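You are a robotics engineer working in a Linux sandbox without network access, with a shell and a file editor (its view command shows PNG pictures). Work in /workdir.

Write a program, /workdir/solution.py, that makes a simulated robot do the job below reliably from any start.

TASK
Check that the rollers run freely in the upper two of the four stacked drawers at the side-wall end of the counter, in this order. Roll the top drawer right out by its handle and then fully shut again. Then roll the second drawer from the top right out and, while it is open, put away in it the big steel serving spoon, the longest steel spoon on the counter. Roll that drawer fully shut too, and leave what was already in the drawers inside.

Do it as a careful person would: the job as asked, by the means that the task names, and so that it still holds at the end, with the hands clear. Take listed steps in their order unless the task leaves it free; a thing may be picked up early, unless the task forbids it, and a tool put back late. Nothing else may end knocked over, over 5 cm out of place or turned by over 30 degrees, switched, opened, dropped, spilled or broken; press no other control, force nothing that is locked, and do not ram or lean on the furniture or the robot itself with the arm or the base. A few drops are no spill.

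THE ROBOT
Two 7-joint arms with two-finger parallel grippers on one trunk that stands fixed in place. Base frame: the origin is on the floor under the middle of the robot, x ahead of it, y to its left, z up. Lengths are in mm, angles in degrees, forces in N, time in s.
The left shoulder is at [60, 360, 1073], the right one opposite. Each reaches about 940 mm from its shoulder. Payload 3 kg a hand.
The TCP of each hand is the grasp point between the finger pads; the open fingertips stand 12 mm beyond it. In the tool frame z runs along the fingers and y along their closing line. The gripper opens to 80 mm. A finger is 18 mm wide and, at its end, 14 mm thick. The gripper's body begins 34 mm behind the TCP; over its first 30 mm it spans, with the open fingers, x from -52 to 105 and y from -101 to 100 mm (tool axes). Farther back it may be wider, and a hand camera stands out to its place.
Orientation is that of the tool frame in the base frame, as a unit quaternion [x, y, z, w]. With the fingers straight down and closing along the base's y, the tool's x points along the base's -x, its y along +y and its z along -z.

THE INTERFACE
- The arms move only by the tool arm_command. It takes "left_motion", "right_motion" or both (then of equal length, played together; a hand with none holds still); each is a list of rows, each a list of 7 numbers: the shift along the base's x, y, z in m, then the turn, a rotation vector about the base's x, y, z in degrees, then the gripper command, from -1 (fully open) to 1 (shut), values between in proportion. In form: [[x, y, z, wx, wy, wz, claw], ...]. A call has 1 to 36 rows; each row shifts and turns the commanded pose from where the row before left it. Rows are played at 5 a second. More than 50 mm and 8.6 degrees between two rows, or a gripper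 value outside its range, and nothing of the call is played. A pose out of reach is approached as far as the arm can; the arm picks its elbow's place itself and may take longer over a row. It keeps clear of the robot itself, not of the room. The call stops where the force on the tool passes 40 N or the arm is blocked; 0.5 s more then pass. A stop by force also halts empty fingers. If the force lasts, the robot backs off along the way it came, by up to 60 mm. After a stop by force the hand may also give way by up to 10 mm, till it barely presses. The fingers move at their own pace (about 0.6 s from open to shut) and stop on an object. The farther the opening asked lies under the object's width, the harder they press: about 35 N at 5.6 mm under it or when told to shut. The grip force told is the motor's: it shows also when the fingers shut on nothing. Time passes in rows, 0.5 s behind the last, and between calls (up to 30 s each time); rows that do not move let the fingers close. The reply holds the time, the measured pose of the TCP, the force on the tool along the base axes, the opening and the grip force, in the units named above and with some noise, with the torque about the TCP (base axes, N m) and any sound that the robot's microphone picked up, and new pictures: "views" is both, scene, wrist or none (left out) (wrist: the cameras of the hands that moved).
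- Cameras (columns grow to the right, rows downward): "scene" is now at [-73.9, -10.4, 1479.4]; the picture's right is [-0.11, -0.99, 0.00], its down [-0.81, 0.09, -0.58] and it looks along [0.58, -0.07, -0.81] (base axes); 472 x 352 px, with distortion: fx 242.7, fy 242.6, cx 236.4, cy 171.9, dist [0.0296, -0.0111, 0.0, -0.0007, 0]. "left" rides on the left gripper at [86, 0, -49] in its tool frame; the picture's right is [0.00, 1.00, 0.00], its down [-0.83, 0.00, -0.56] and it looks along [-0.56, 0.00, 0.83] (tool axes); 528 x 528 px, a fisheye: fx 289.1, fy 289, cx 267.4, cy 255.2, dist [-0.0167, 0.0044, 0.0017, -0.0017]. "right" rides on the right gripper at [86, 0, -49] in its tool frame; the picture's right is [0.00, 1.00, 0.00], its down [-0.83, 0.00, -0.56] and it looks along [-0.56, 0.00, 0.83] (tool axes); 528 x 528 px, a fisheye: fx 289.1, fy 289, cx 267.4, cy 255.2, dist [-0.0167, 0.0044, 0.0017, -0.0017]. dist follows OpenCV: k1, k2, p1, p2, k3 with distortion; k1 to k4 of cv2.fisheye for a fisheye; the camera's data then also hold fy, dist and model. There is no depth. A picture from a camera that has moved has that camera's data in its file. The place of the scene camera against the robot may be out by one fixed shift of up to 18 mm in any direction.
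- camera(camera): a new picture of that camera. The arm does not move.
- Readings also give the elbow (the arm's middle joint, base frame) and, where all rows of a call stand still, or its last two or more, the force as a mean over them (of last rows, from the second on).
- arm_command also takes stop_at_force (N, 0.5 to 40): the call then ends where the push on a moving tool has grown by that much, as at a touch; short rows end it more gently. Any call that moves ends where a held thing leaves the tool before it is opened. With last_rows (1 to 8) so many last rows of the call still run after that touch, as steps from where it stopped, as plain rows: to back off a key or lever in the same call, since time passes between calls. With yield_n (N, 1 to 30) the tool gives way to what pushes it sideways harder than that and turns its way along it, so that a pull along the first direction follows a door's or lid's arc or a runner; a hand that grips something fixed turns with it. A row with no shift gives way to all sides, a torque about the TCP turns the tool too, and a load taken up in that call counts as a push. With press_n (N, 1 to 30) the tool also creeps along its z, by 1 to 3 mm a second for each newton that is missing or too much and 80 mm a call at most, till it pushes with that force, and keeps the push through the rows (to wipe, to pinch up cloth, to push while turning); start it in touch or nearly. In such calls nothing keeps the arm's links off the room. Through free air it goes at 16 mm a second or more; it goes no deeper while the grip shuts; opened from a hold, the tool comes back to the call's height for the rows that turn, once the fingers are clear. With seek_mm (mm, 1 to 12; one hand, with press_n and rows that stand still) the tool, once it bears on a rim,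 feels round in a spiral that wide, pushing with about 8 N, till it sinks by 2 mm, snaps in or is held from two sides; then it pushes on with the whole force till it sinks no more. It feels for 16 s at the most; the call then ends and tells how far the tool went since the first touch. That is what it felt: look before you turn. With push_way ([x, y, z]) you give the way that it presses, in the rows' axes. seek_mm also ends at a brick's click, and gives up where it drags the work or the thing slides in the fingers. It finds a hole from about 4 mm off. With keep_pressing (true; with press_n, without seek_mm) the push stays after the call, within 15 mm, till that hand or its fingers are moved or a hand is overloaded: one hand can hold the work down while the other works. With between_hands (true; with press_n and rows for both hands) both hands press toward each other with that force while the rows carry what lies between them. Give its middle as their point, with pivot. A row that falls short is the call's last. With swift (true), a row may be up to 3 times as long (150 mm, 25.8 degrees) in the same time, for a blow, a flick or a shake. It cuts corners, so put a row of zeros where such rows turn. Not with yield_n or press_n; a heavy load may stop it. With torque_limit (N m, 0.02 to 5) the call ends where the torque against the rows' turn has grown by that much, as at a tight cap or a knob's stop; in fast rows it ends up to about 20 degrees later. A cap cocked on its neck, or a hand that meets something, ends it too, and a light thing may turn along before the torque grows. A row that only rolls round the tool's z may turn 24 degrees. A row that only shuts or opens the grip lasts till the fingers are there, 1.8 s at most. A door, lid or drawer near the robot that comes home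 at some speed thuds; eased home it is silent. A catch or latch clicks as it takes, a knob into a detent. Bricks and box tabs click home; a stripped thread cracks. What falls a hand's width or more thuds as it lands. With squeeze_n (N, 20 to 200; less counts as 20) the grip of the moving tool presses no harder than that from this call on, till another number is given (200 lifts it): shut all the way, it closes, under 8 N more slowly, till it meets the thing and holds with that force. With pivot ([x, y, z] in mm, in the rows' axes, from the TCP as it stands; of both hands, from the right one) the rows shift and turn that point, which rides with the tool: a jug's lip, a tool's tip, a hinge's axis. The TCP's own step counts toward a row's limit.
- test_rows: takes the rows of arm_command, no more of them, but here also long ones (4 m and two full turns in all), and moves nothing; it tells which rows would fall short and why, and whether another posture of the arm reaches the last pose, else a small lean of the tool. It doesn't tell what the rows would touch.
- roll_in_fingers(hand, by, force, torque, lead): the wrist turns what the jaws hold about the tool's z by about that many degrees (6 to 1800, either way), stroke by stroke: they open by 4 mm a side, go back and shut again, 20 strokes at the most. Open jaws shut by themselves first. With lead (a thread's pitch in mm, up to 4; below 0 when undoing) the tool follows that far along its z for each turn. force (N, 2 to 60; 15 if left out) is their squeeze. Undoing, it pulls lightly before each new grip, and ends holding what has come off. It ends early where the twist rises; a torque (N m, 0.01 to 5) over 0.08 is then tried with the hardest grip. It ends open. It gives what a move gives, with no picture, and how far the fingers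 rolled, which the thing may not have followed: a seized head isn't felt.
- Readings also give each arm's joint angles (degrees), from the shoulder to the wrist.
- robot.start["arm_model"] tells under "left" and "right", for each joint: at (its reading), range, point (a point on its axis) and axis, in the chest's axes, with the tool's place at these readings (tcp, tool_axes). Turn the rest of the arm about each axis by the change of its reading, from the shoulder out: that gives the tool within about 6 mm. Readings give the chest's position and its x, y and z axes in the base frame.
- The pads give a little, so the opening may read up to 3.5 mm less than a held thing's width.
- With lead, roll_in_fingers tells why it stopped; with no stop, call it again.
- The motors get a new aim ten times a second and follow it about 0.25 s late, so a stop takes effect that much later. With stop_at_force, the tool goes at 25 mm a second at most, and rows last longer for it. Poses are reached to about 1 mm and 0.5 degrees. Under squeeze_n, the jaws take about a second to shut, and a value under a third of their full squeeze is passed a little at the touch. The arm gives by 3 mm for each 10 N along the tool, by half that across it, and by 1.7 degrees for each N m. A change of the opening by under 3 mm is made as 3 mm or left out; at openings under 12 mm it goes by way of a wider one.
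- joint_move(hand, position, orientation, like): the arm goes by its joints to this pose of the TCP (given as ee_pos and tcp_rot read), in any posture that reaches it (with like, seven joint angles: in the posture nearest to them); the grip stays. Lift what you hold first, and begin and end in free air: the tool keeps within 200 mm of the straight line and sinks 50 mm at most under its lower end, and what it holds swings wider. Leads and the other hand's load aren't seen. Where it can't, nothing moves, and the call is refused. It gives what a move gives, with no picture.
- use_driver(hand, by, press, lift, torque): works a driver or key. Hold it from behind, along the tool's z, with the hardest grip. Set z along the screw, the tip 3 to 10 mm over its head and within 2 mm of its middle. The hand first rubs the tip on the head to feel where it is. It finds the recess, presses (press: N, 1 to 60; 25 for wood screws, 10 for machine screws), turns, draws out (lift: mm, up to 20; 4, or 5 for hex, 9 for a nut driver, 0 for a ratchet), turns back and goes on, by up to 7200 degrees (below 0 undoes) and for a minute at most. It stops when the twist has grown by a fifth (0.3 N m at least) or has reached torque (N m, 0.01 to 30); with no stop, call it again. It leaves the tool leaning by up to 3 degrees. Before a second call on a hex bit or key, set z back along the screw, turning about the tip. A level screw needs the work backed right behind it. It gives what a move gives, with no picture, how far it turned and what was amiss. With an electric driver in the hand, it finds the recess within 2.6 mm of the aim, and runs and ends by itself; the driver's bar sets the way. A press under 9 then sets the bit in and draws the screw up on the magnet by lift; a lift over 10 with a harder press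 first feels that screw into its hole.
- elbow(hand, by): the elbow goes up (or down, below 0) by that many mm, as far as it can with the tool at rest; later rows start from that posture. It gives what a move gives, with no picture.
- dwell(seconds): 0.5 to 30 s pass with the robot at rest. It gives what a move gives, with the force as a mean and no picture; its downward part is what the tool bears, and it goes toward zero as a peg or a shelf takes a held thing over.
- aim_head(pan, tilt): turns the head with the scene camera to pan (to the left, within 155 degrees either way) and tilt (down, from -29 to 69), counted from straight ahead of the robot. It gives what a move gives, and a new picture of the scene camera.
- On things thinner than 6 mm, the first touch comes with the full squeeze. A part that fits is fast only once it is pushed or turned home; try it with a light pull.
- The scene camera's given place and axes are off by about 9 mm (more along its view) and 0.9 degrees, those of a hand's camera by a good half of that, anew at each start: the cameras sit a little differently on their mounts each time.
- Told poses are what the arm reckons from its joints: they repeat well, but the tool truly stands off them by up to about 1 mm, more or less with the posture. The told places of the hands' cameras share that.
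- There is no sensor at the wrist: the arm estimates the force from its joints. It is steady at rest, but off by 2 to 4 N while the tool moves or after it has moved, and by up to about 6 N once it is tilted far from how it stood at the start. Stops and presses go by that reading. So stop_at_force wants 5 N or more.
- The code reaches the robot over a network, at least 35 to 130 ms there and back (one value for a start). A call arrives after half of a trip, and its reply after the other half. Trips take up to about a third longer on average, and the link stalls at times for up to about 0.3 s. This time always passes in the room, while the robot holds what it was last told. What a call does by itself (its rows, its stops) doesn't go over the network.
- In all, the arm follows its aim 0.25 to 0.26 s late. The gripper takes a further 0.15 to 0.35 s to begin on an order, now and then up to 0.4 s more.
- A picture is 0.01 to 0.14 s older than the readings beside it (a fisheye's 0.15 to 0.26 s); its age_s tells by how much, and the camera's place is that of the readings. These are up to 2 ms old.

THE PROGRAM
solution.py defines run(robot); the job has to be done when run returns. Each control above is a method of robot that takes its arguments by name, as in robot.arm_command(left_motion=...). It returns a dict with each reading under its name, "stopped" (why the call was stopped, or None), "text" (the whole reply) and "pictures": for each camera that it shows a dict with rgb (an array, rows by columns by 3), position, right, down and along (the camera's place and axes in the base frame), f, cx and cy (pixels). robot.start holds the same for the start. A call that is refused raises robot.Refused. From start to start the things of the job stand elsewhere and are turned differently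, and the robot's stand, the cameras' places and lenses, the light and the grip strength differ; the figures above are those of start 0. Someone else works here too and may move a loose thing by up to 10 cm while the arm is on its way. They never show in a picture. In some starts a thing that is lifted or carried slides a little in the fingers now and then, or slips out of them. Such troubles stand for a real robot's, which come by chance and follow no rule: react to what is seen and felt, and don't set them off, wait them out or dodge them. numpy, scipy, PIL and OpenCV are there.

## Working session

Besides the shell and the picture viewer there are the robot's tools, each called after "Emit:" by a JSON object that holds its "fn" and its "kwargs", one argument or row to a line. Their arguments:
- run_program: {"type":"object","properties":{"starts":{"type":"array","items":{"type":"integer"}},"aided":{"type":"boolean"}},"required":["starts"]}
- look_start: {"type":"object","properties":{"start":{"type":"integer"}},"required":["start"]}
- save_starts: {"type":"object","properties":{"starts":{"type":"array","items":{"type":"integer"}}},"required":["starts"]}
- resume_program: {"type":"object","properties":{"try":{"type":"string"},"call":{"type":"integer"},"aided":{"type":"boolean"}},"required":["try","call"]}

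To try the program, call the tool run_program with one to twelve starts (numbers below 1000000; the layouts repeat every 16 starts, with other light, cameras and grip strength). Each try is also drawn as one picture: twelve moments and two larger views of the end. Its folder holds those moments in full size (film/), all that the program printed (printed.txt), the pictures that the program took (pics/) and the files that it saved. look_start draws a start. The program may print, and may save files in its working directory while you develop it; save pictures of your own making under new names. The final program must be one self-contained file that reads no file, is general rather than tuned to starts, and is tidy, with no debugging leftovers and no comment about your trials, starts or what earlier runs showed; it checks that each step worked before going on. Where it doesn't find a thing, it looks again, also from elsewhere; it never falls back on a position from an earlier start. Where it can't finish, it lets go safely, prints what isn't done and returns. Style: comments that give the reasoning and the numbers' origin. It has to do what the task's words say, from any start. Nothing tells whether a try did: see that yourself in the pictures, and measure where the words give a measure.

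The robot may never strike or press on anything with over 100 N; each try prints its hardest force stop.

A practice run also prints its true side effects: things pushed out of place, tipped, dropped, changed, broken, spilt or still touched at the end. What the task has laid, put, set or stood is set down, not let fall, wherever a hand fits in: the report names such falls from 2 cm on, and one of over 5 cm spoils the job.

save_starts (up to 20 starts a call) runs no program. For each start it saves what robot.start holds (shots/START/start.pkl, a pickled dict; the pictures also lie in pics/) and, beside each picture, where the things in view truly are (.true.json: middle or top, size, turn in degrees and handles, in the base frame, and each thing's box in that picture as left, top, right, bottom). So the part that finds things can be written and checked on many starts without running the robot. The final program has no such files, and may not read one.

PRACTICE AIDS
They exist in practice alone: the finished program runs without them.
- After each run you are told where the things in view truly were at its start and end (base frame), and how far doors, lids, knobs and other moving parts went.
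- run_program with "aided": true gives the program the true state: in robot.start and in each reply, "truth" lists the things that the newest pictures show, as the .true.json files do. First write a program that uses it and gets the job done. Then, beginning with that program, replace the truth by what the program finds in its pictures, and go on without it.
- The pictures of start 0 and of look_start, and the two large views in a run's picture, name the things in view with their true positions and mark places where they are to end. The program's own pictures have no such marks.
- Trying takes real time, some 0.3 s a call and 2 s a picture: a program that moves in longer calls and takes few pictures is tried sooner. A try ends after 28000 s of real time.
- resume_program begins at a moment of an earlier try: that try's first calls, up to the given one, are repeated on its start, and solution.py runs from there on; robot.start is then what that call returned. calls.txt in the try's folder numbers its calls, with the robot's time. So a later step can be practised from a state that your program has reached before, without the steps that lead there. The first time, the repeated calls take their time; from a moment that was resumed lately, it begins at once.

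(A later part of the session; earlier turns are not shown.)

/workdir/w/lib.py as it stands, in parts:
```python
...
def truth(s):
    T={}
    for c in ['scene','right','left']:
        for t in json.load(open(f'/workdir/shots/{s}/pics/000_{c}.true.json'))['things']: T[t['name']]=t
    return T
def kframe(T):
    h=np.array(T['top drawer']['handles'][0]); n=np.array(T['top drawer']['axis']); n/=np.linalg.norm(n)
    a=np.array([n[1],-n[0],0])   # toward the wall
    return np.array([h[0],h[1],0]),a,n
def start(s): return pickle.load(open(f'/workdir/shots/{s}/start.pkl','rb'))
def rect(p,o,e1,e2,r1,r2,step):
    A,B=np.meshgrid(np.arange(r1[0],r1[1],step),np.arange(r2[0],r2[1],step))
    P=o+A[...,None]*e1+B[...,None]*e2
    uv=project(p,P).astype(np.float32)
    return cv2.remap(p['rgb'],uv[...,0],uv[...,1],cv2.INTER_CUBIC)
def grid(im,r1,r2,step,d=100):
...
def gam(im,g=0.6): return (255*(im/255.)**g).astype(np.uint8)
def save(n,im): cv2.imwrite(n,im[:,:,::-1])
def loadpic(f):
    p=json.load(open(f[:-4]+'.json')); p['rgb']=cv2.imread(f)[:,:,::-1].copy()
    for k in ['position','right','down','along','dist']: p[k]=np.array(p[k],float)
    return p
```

View /workdir/w/o.png

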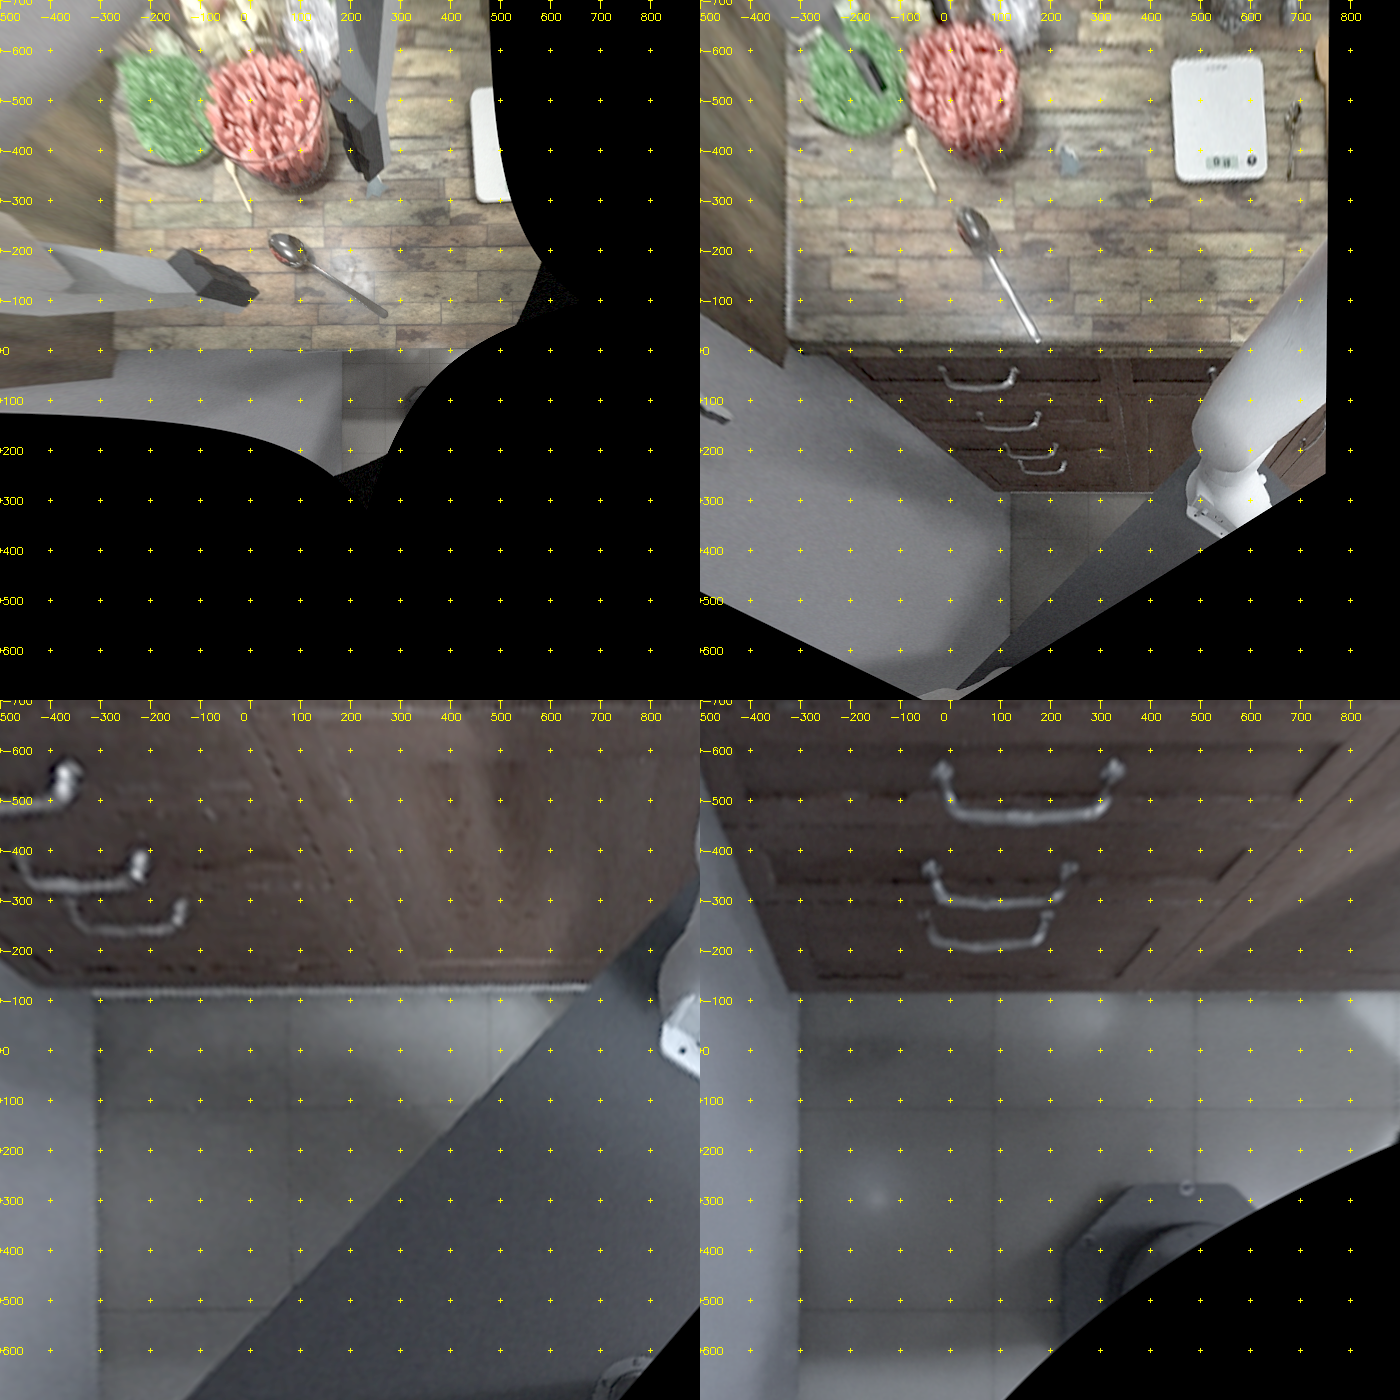

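```bash
cd /workdir; cat > solution.py <<'E'
import numpy as np
from scipy.spatial.transform import Rotation as Rot
Z=np.array([0,0,1.])
def go(robot,st,hand,p,R,g=-1,views=None):
    p0=np.array(st[hand+'_ee_pos']);R0=Rot.from_quat(st[hand+'_tcp_rot'])
    rv=(Rot.from_matrix(R)*R0.inv()).as_rotvec(degrees=True); d=p-p0
    n=int(max(np.linalg.norm(d)/30,np.linalg.norm(rv)/7))+1
    kw={'views':views} if views else {}
    r=robot.arm_command(**{hand+'_motion':[[*(d/n/1000),*(rv/n),g]]*n+[[0]*6+[g]]*2},**kw)
    print(r['text']); return r
def run(robot):
    st=robot.start
    T={t['name']:t for t in st['truth']} if isinstance(st['truth'],list) else None
    print(st['truth'])
    h=np.array(T['top drawer']['handles'][0]); n=np.array(T['top drawer']['axis']); n/=np.linalg.norm(n)
    a=np.array([n[1],-n[0],0]); o=h*[1,1,0]
    K=lambda A,N,z:o+A*a+N*n+z*Z
    def ori(z,x):
        z=z/np.linalg.norm(z); x=x-z*(x@z); x/=np.linalg.norm(x); return np.stack([x,np.cross(z,x),z],1)
    robot.aim_head(pan=0,tilt=69)
    robot.aim_head(pan=40,tilt=60)
    robot.aim_head(pan=-50,tilt=50)
    robot.aim_head(pan=0,tilt=35)
    r=go(robot,st,'right',K(-100,150,1050),ori(-Z,n))
    r=go(robot,r,'right',K(-50,120,900),ori(-Z,n),views='both')
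    r=go(robot,r,'right',K(0,100,850),ori(-Z,n),views='both')
    r=go(robot,r,'right',K(0,100,750),ori(-Z,n),views='both')
    robot.camera(camera='left')
    r=go(robot,r,'right',K(-60,100,830),ori(-Z,n-a*1.2),views='both')
    r=go(robot,r,'right',K(-60,130,1050),ori(-Z,n),views='both')
    r=go(robot,r,'right',K(-120,-160,1150),ori(-Z,n),views='both')
    print(robot.test_rows(right_motion=[[0.5,0,0,0,0,0,-1]]))
E
cat > w/a.py <<'E'
from lib import *
Z=np.array([0,0,1.])
ims=[]
for s,cam,z in [(1,'scene',740),(4,'scene',740)]:
    p=start(s)['pictures'][cam]
    r1,r2=(-600,600),(-300,500)
    ims.append(grid(gam(rect(p,z*Z,np.array([0,1,0]),np.array([1,0,0]),r1,r2,1.5)),r1,r2,1.5))
save('o.png',np.hstack(ims))
E
cd w; python3 a.py
```

```text
(no output)
```

View /workdir/w/o.png

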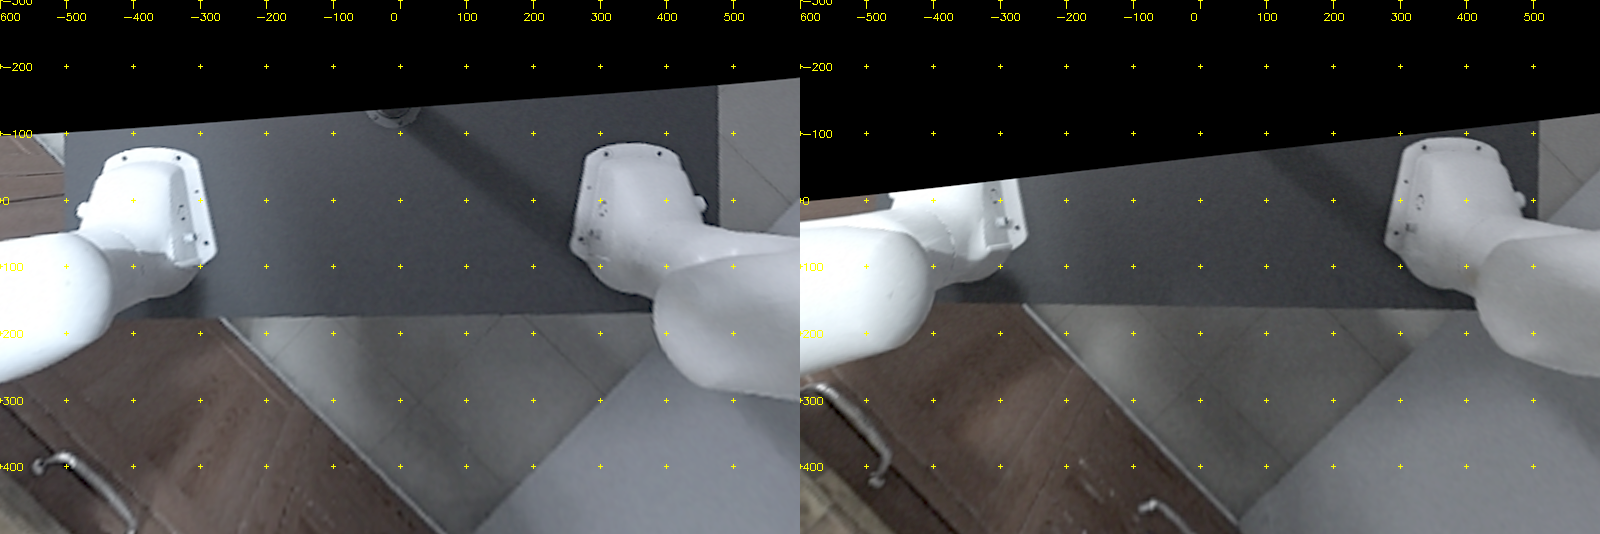

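Emit:
{"fn": "run_program", "kwargs": {
  "starts": [0],
  "aided": true
}}

```text
start 0: the program ran to its end; ended at 24 s after 13 calls; force stops 0; side effects: none; picture: runs/002_start0/film.png
truly, at the start (base frame, mm): top drawer middle [841.0, -222.0, 779.0], slid to 0.0 (shut 0.0, open 475.0); second drawer middle [841.0, -222.0, 635.0], slid to 0.0 (shut 0.0, open 475.0); serving spoon middle [688.0, -243.0, 916.0], turned 62.0 degrees
truly, at the end (base frame, mm): top drawer middle [841.0, -222.0, 779.0], slid to 0.0 (shut 0.0, open 475.0); second drawer middle [841.0, -222.0, 635.0], slid to 0.0 (shut 0.0, open 475.0); serving spoon middle [688.0, -243.0, 916.0], turned 62.0 degrees; carrot dish middle [914.0, -381.0, 937.0], turned -135.0 degrees; small wooden spoon middle [941.0, -260.0, 909.0], turned -22.0 degrees
truly, parts that move: top drawer slides from 0 (shut) to 475 (open) mm: 0 at the start, 0 to 0 on the way, 0 at the end; second drawer slides from 0 (shut) to 475 (open) mm: 0 at the start, 0 to 0 on the way, 0 at the end; third drawer slides from 0 (shut) to 475 (open) mm: 0 at the start, 0 to 0 on the way, 0 at the end
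.2, 0.8]
right_mean force: [0.63, -0.31, 1.0]
right_ft_torque: [0.19, 0.05, 0.01]
right_gripper_width: 80.0
right_grasp_force: 0.1
right_joint angles: [20.7, 9.7, 17.6, 109.7, -3.1, 61.3, 84.4]
right_elbow: [172.9, -290.1, 1371.0]
right joints allow a turn about the tool's z of: [30.0, -320.0]
chest position: [-0.2, 0.0, 1073.1]
chest axes: [[1.0, 0.0, 0.0], [0.0, 1.0, 0.0], [0.0, 0.0, 1.0]]
head pan, tilt: [-0.1, 35.0]
time_s: 23.6
left_ee_pos: [560.1, 327.1, 1182.3]
left_tcp_rot: [0.0, 1.0, 0.0, 0.0]
left_contact_force: [0.0, 0.0, -0.2]
left_mean force: [-0.16, -0.04, -0.29]
left_ft_torque: [-0.05, 0.0, 0.07]
left_gripper_width: 80.0
left_grasp_force: 0.0
left_joint angles: [-0.5, -11.1, 3.9, 114.5, 0.8, 76.5, 3.1]
left_elbow: [80.1, 355.2, 1399.0]
right_ee_pos: [694.9, -245.2, 1149.6]
right_tcp_rot: [0.383, 0.924, 0.001, 0.001]
right_contact_force: [-0.7, -0.8, 0.9]
right_mean force: [-0.58, -0.73, 1.03]
right_ft_torque: [-0.02, -0.12, -0.05]
right_gripper_width: 80.0
right_grasp_force: 0.0
right_joint angles: [5.1, 15.5, 6.0, 86.6, -1.6, 77.8, 56.3]
right_elbow: [222.2, -336.9, 1355.9]
right joints allow a turn about the tool's z of: [60.0, -270.0]
chest position: [-0.1, 0.0, 1073.1]
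chest axes: [[1.0, 0.0, 0.0], [0.0, 1.0, 0.0], [0.0, 0.0, 1.0]]
head pan, tilt: [-0.1, 35.0]
{'stopped': None, 'text': 'right hand would fall short: row 1 (row 1: the arm is stretched; short by 394.0 mm and 0.0 degrees; no clear posture reaches the last pose from here)', 'right hand would fall short': 'row 1 (row 1: the arm is stretched; short by 394.0 mm and 0.0 degrees; no clear posture reaches the last pose from here)', 'truth': [{'name': 'top drawer', 'centre': [841.0, -222.0, 779.0], 'handles': [[667.0, -47.0, 797.0]], 'moves': 'slides', 'axis': [-0.71, 0.71, 0.0], 'now': 0.0, 'shut_open': [0.0, 475.0]}, {'name': 'second drawer', 'centre': [841.0, -222.0, 635.0], 'handles': [[667.0, -47.0, 653.0]], 'moves': 'slides', 'axis': [-0.71, 0.71, 0.0], 'now': 0.0, 'shut_open': [0.0, 475.0]}, {'name': 'serving spoon', 'centre': [688.0, -243.0, 916.0], 'size': [268.0, 57.0, 21.0], 'yaw': 62.0, 'tilt': 0, 'foot_top_z': [905.0, 927.0], 'handles': [[671.0, -276.0, 915.0]]}, {'name': 'carrot dish', 'centre': [914.0, -381.0, 937.0], 'size': [213.0, 213.0, 63.0], 'yaw': -135.0, 'tilt': 0, 'foot_top_z': [905.0, 968.0]}, {'name': 'small wooden spoon', 'centre': [941.0, -260.0, 909.0], 'size': [125.0, 23.0, 9.0], 'yaw': -22.0, 'tilt': 14, 'foot_top_z': [902.0, 916.0]}], 'pictures': {}}
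```

```bash
cd /workdir; ls runs/002_start0 runs/002_start0/pics runs/002_start0/film; cat runs/002_start0/calls.txt | cut -c1-150; cat > w/mo.py <<'E'
import sys,cv2,numpy as np
# usage: mo.py out cols scale gamma files...
out,cols,sc,g=sys.argv[1],int(sys.argv[2]),float(sys.argv[3]),float(sys.argv[4])
ims=[]
for f in sys.argv[5:]:
    im=cv2.imread(f); im=cv2.resize(im,None,fx=sc,fy=sc,interpolation=cv2.INTER_AREA if sc<1 else cv2.INTER_CUBIC)
    im=(255*(im/255.)**g).astype(np.uint8)
    cv2.putText(im,f.split('/')[-3][-9:]+' '+f.split('/')[-1][:-4] if f.count('/')>1 else f,(3,14),0,0.45,(0,255,255),1); ims.append(im)
H=max(i.shape[0] for i in ims);W=max(i.shape[1] for i in ims)
rows=(len(ims)+cols-1)//cols; M=np.zeros((rows*H,cols*W,3),np.uint8)
for k,i in enumerate(ims): M[k//cols*H:k//cols*H+i.shape[0],k%cols*W:k%cols*W+i.shape[1]]=i
cv2.imwrite(out,M)
E
python3 w/mo.py w/o.png 4 0.9 0.6 $(ls runs/002_start0/pics/*.png | tail -n +4)
```

```text
runs/002_start0:
calls.txt
film
film.png
pics
printed.txt
solution.py

runs/002_start0/film:
00_0s.png
01_1s.png
02_3s.png
03_5s.png
04_7s.png
05_11s.png
06_13s.png
07_15s.png
08_18s.png
09_20s.png
10_24s.png
11_24s.png

runs/002_start0/pics:
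000_left.json
000_left.png
000_right.json
000_right.png
000_scene.json
000_scene.png
001_scene.json
001_scene.png
002_scene.json
002_scene.png
003_scene.json
003_scene.png
004_scene.json
004_scene.png
006_right.json
006_right.png
006_scene.json
006_scene.png
007_right.json
007_right.png
007_scene.json
007_scene.png
008_right.json
008_right.png
008_scene.json
008_scene.png
009_left.json
009_left.png
010_right.json
010_right.png
010_scene.json
010_scene.png
011_right.json
011_right.png
011_scene.json
011_scene.png
012_right.json
012_right.png
012_scene.json
012_scene.png
1 1.3 s aim_head
2 2.9 s aim_head
3 5.1 s aim_head
4 6.8 s aim_head
5 9.2 s arm_command
6 11.4 s arm_command
7 13.1 s arm_command
8 14.9 s arm_command
9 15.1 s camera
10 17.7 s arm_command
11 20.4 s arm_command
12 23.6 s arm_command
13 23.8 s test_rows
```

View /workdir/w/o.png

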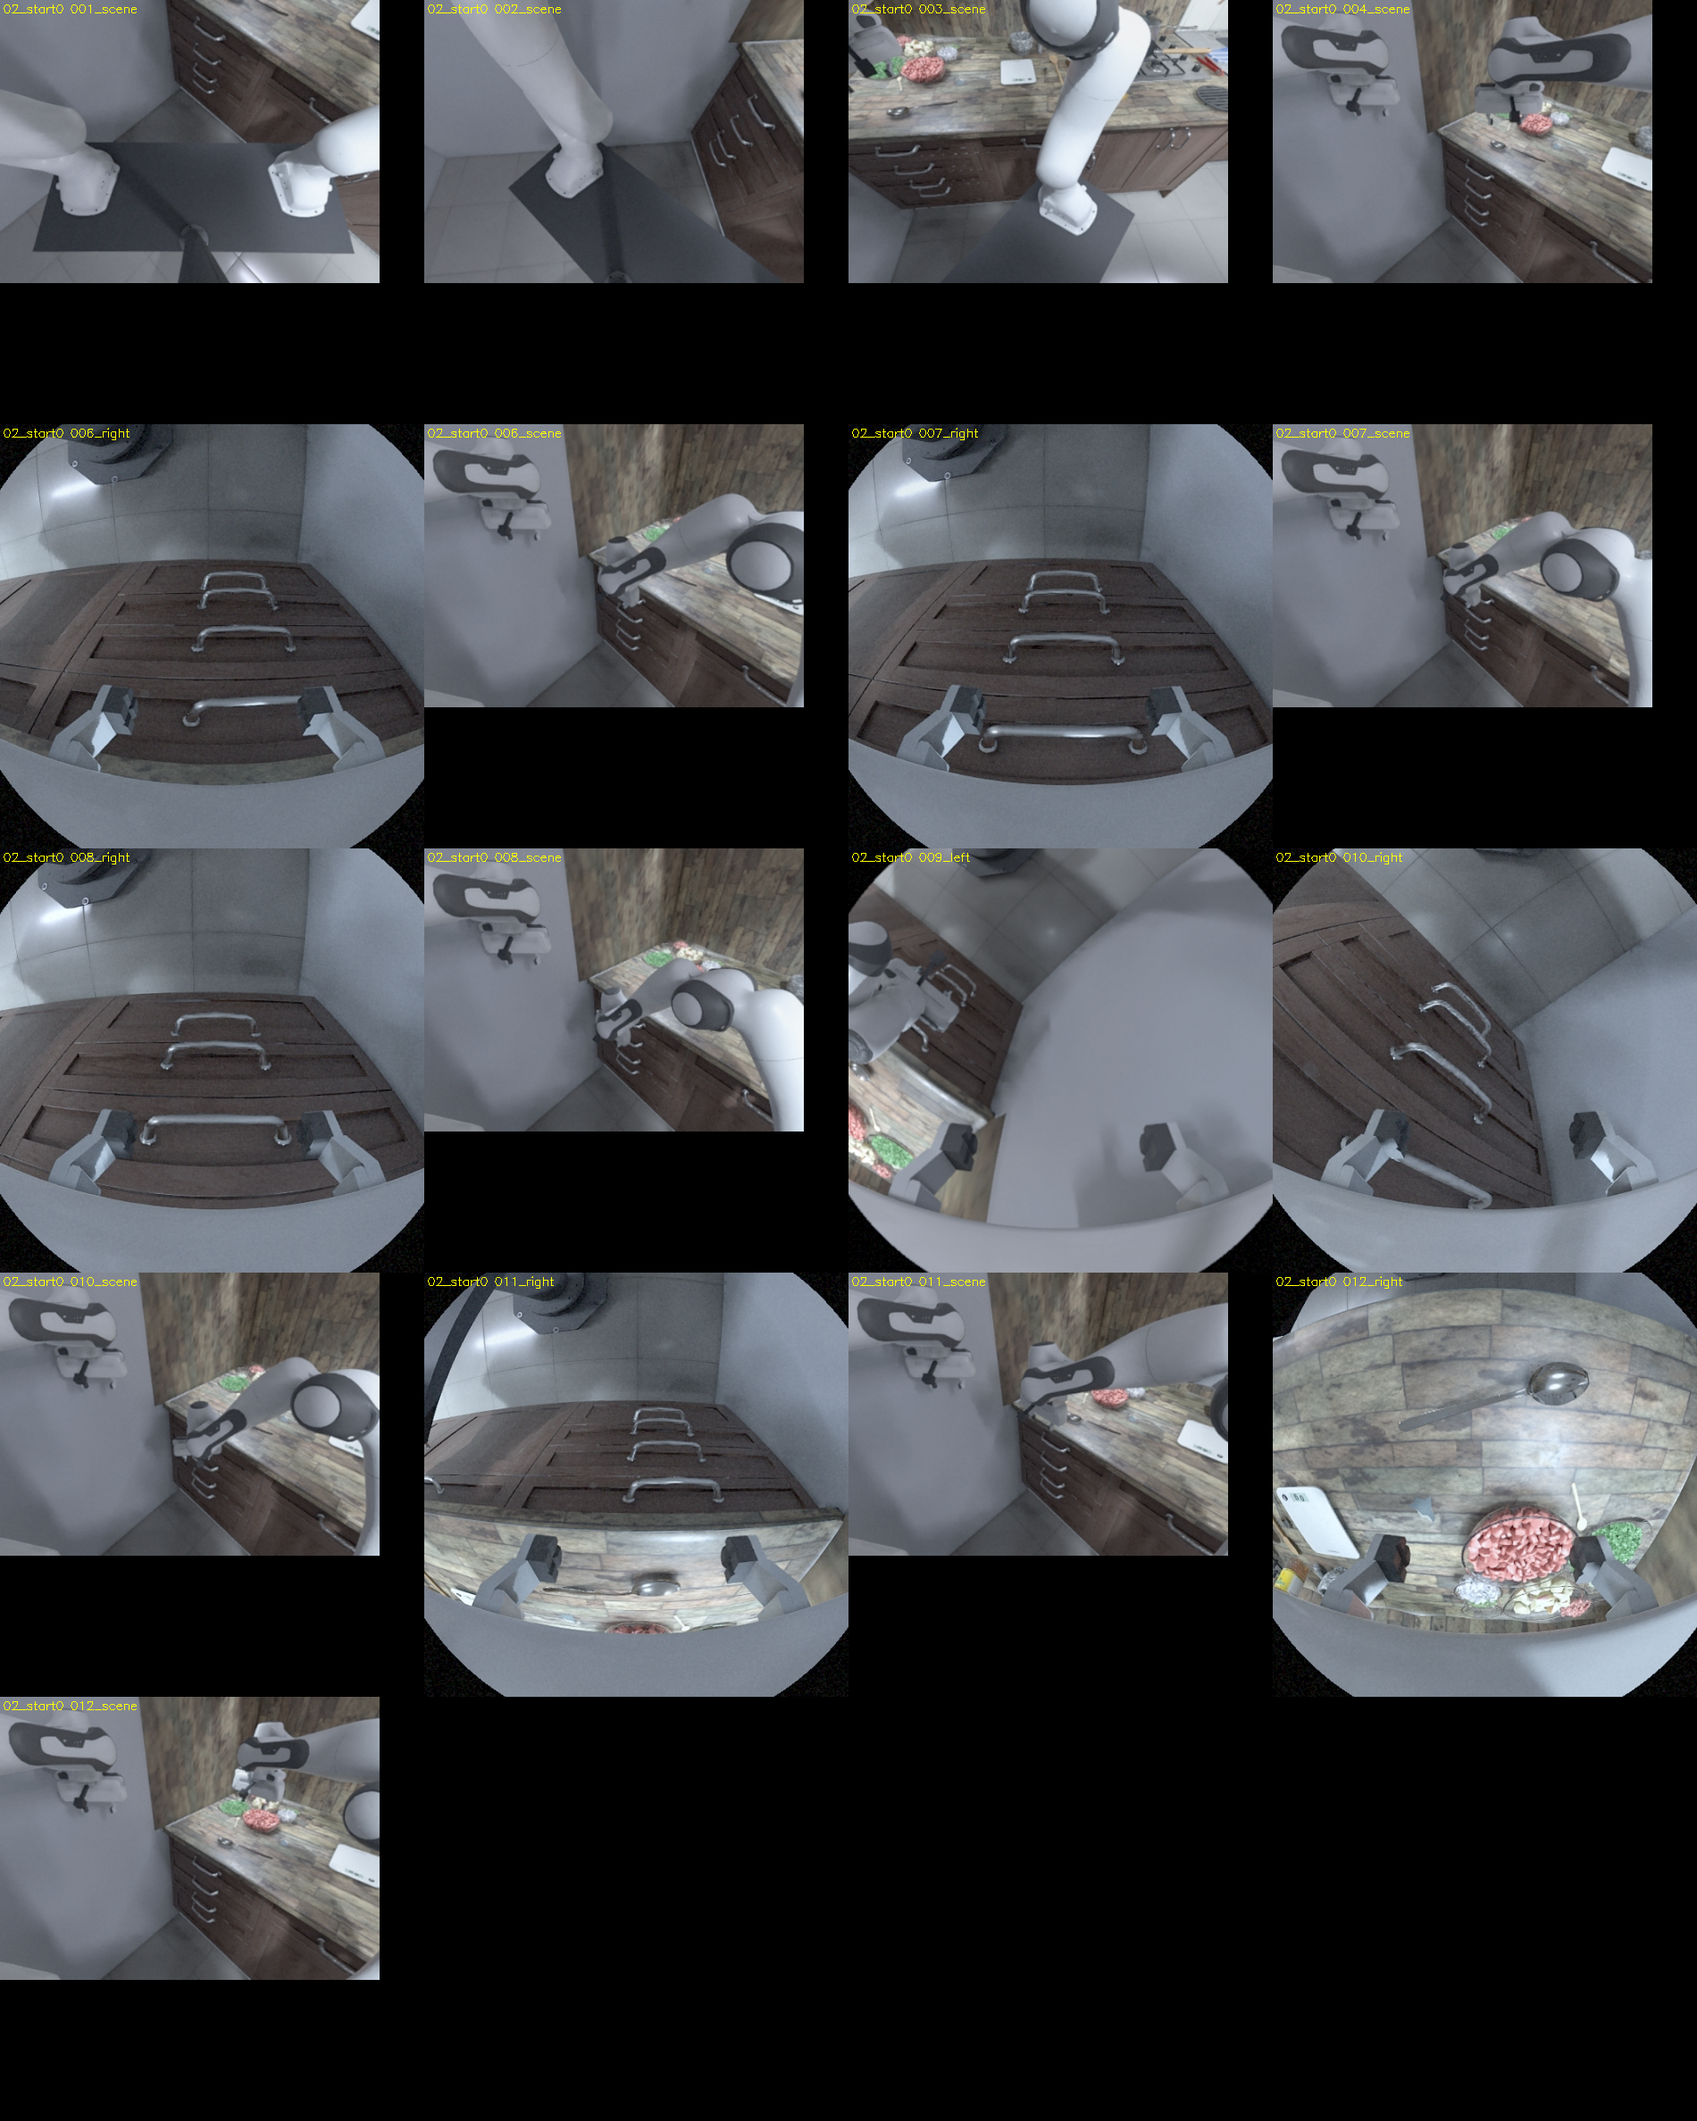

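```bash
cd /workdir/w; cat > a.py <<'E'
from lib import *
Z=np.array([0,0,1.])
o,a,n=kframe(truth(0))
P={k:loadpic(f'../runs/002_start0/pics/{k:03d}_right.png') for k in (6,7,8,10,11,12)}
ims=[]
r1,r2=(-120,120),(-80,30)
for k,z in [(7,797),(11,797),(8,653),(7,653)]:
    ims.append(grid(gam(rect(P[k],o+z*Z,a,n,r1,r2,0.35)),r1,r2,0.35,20))
A=np.vstack([np.hstack(ims[:2]),np.hstack(ims[2:])])
ims=[]
r1,r2=(-340,346),(-930,-250)
for k in [8,11]:
    ims.append(grid(gam(rect(P[k],o-50*n,a,-Z,r1,r2,1)),r1,r2,1,50))
B=np.hstack(ims)
save('o.png',np.vstack([A[:,:1372],B[:,:1372]]))
E
python3 a.py
```

```text
(no output)
```

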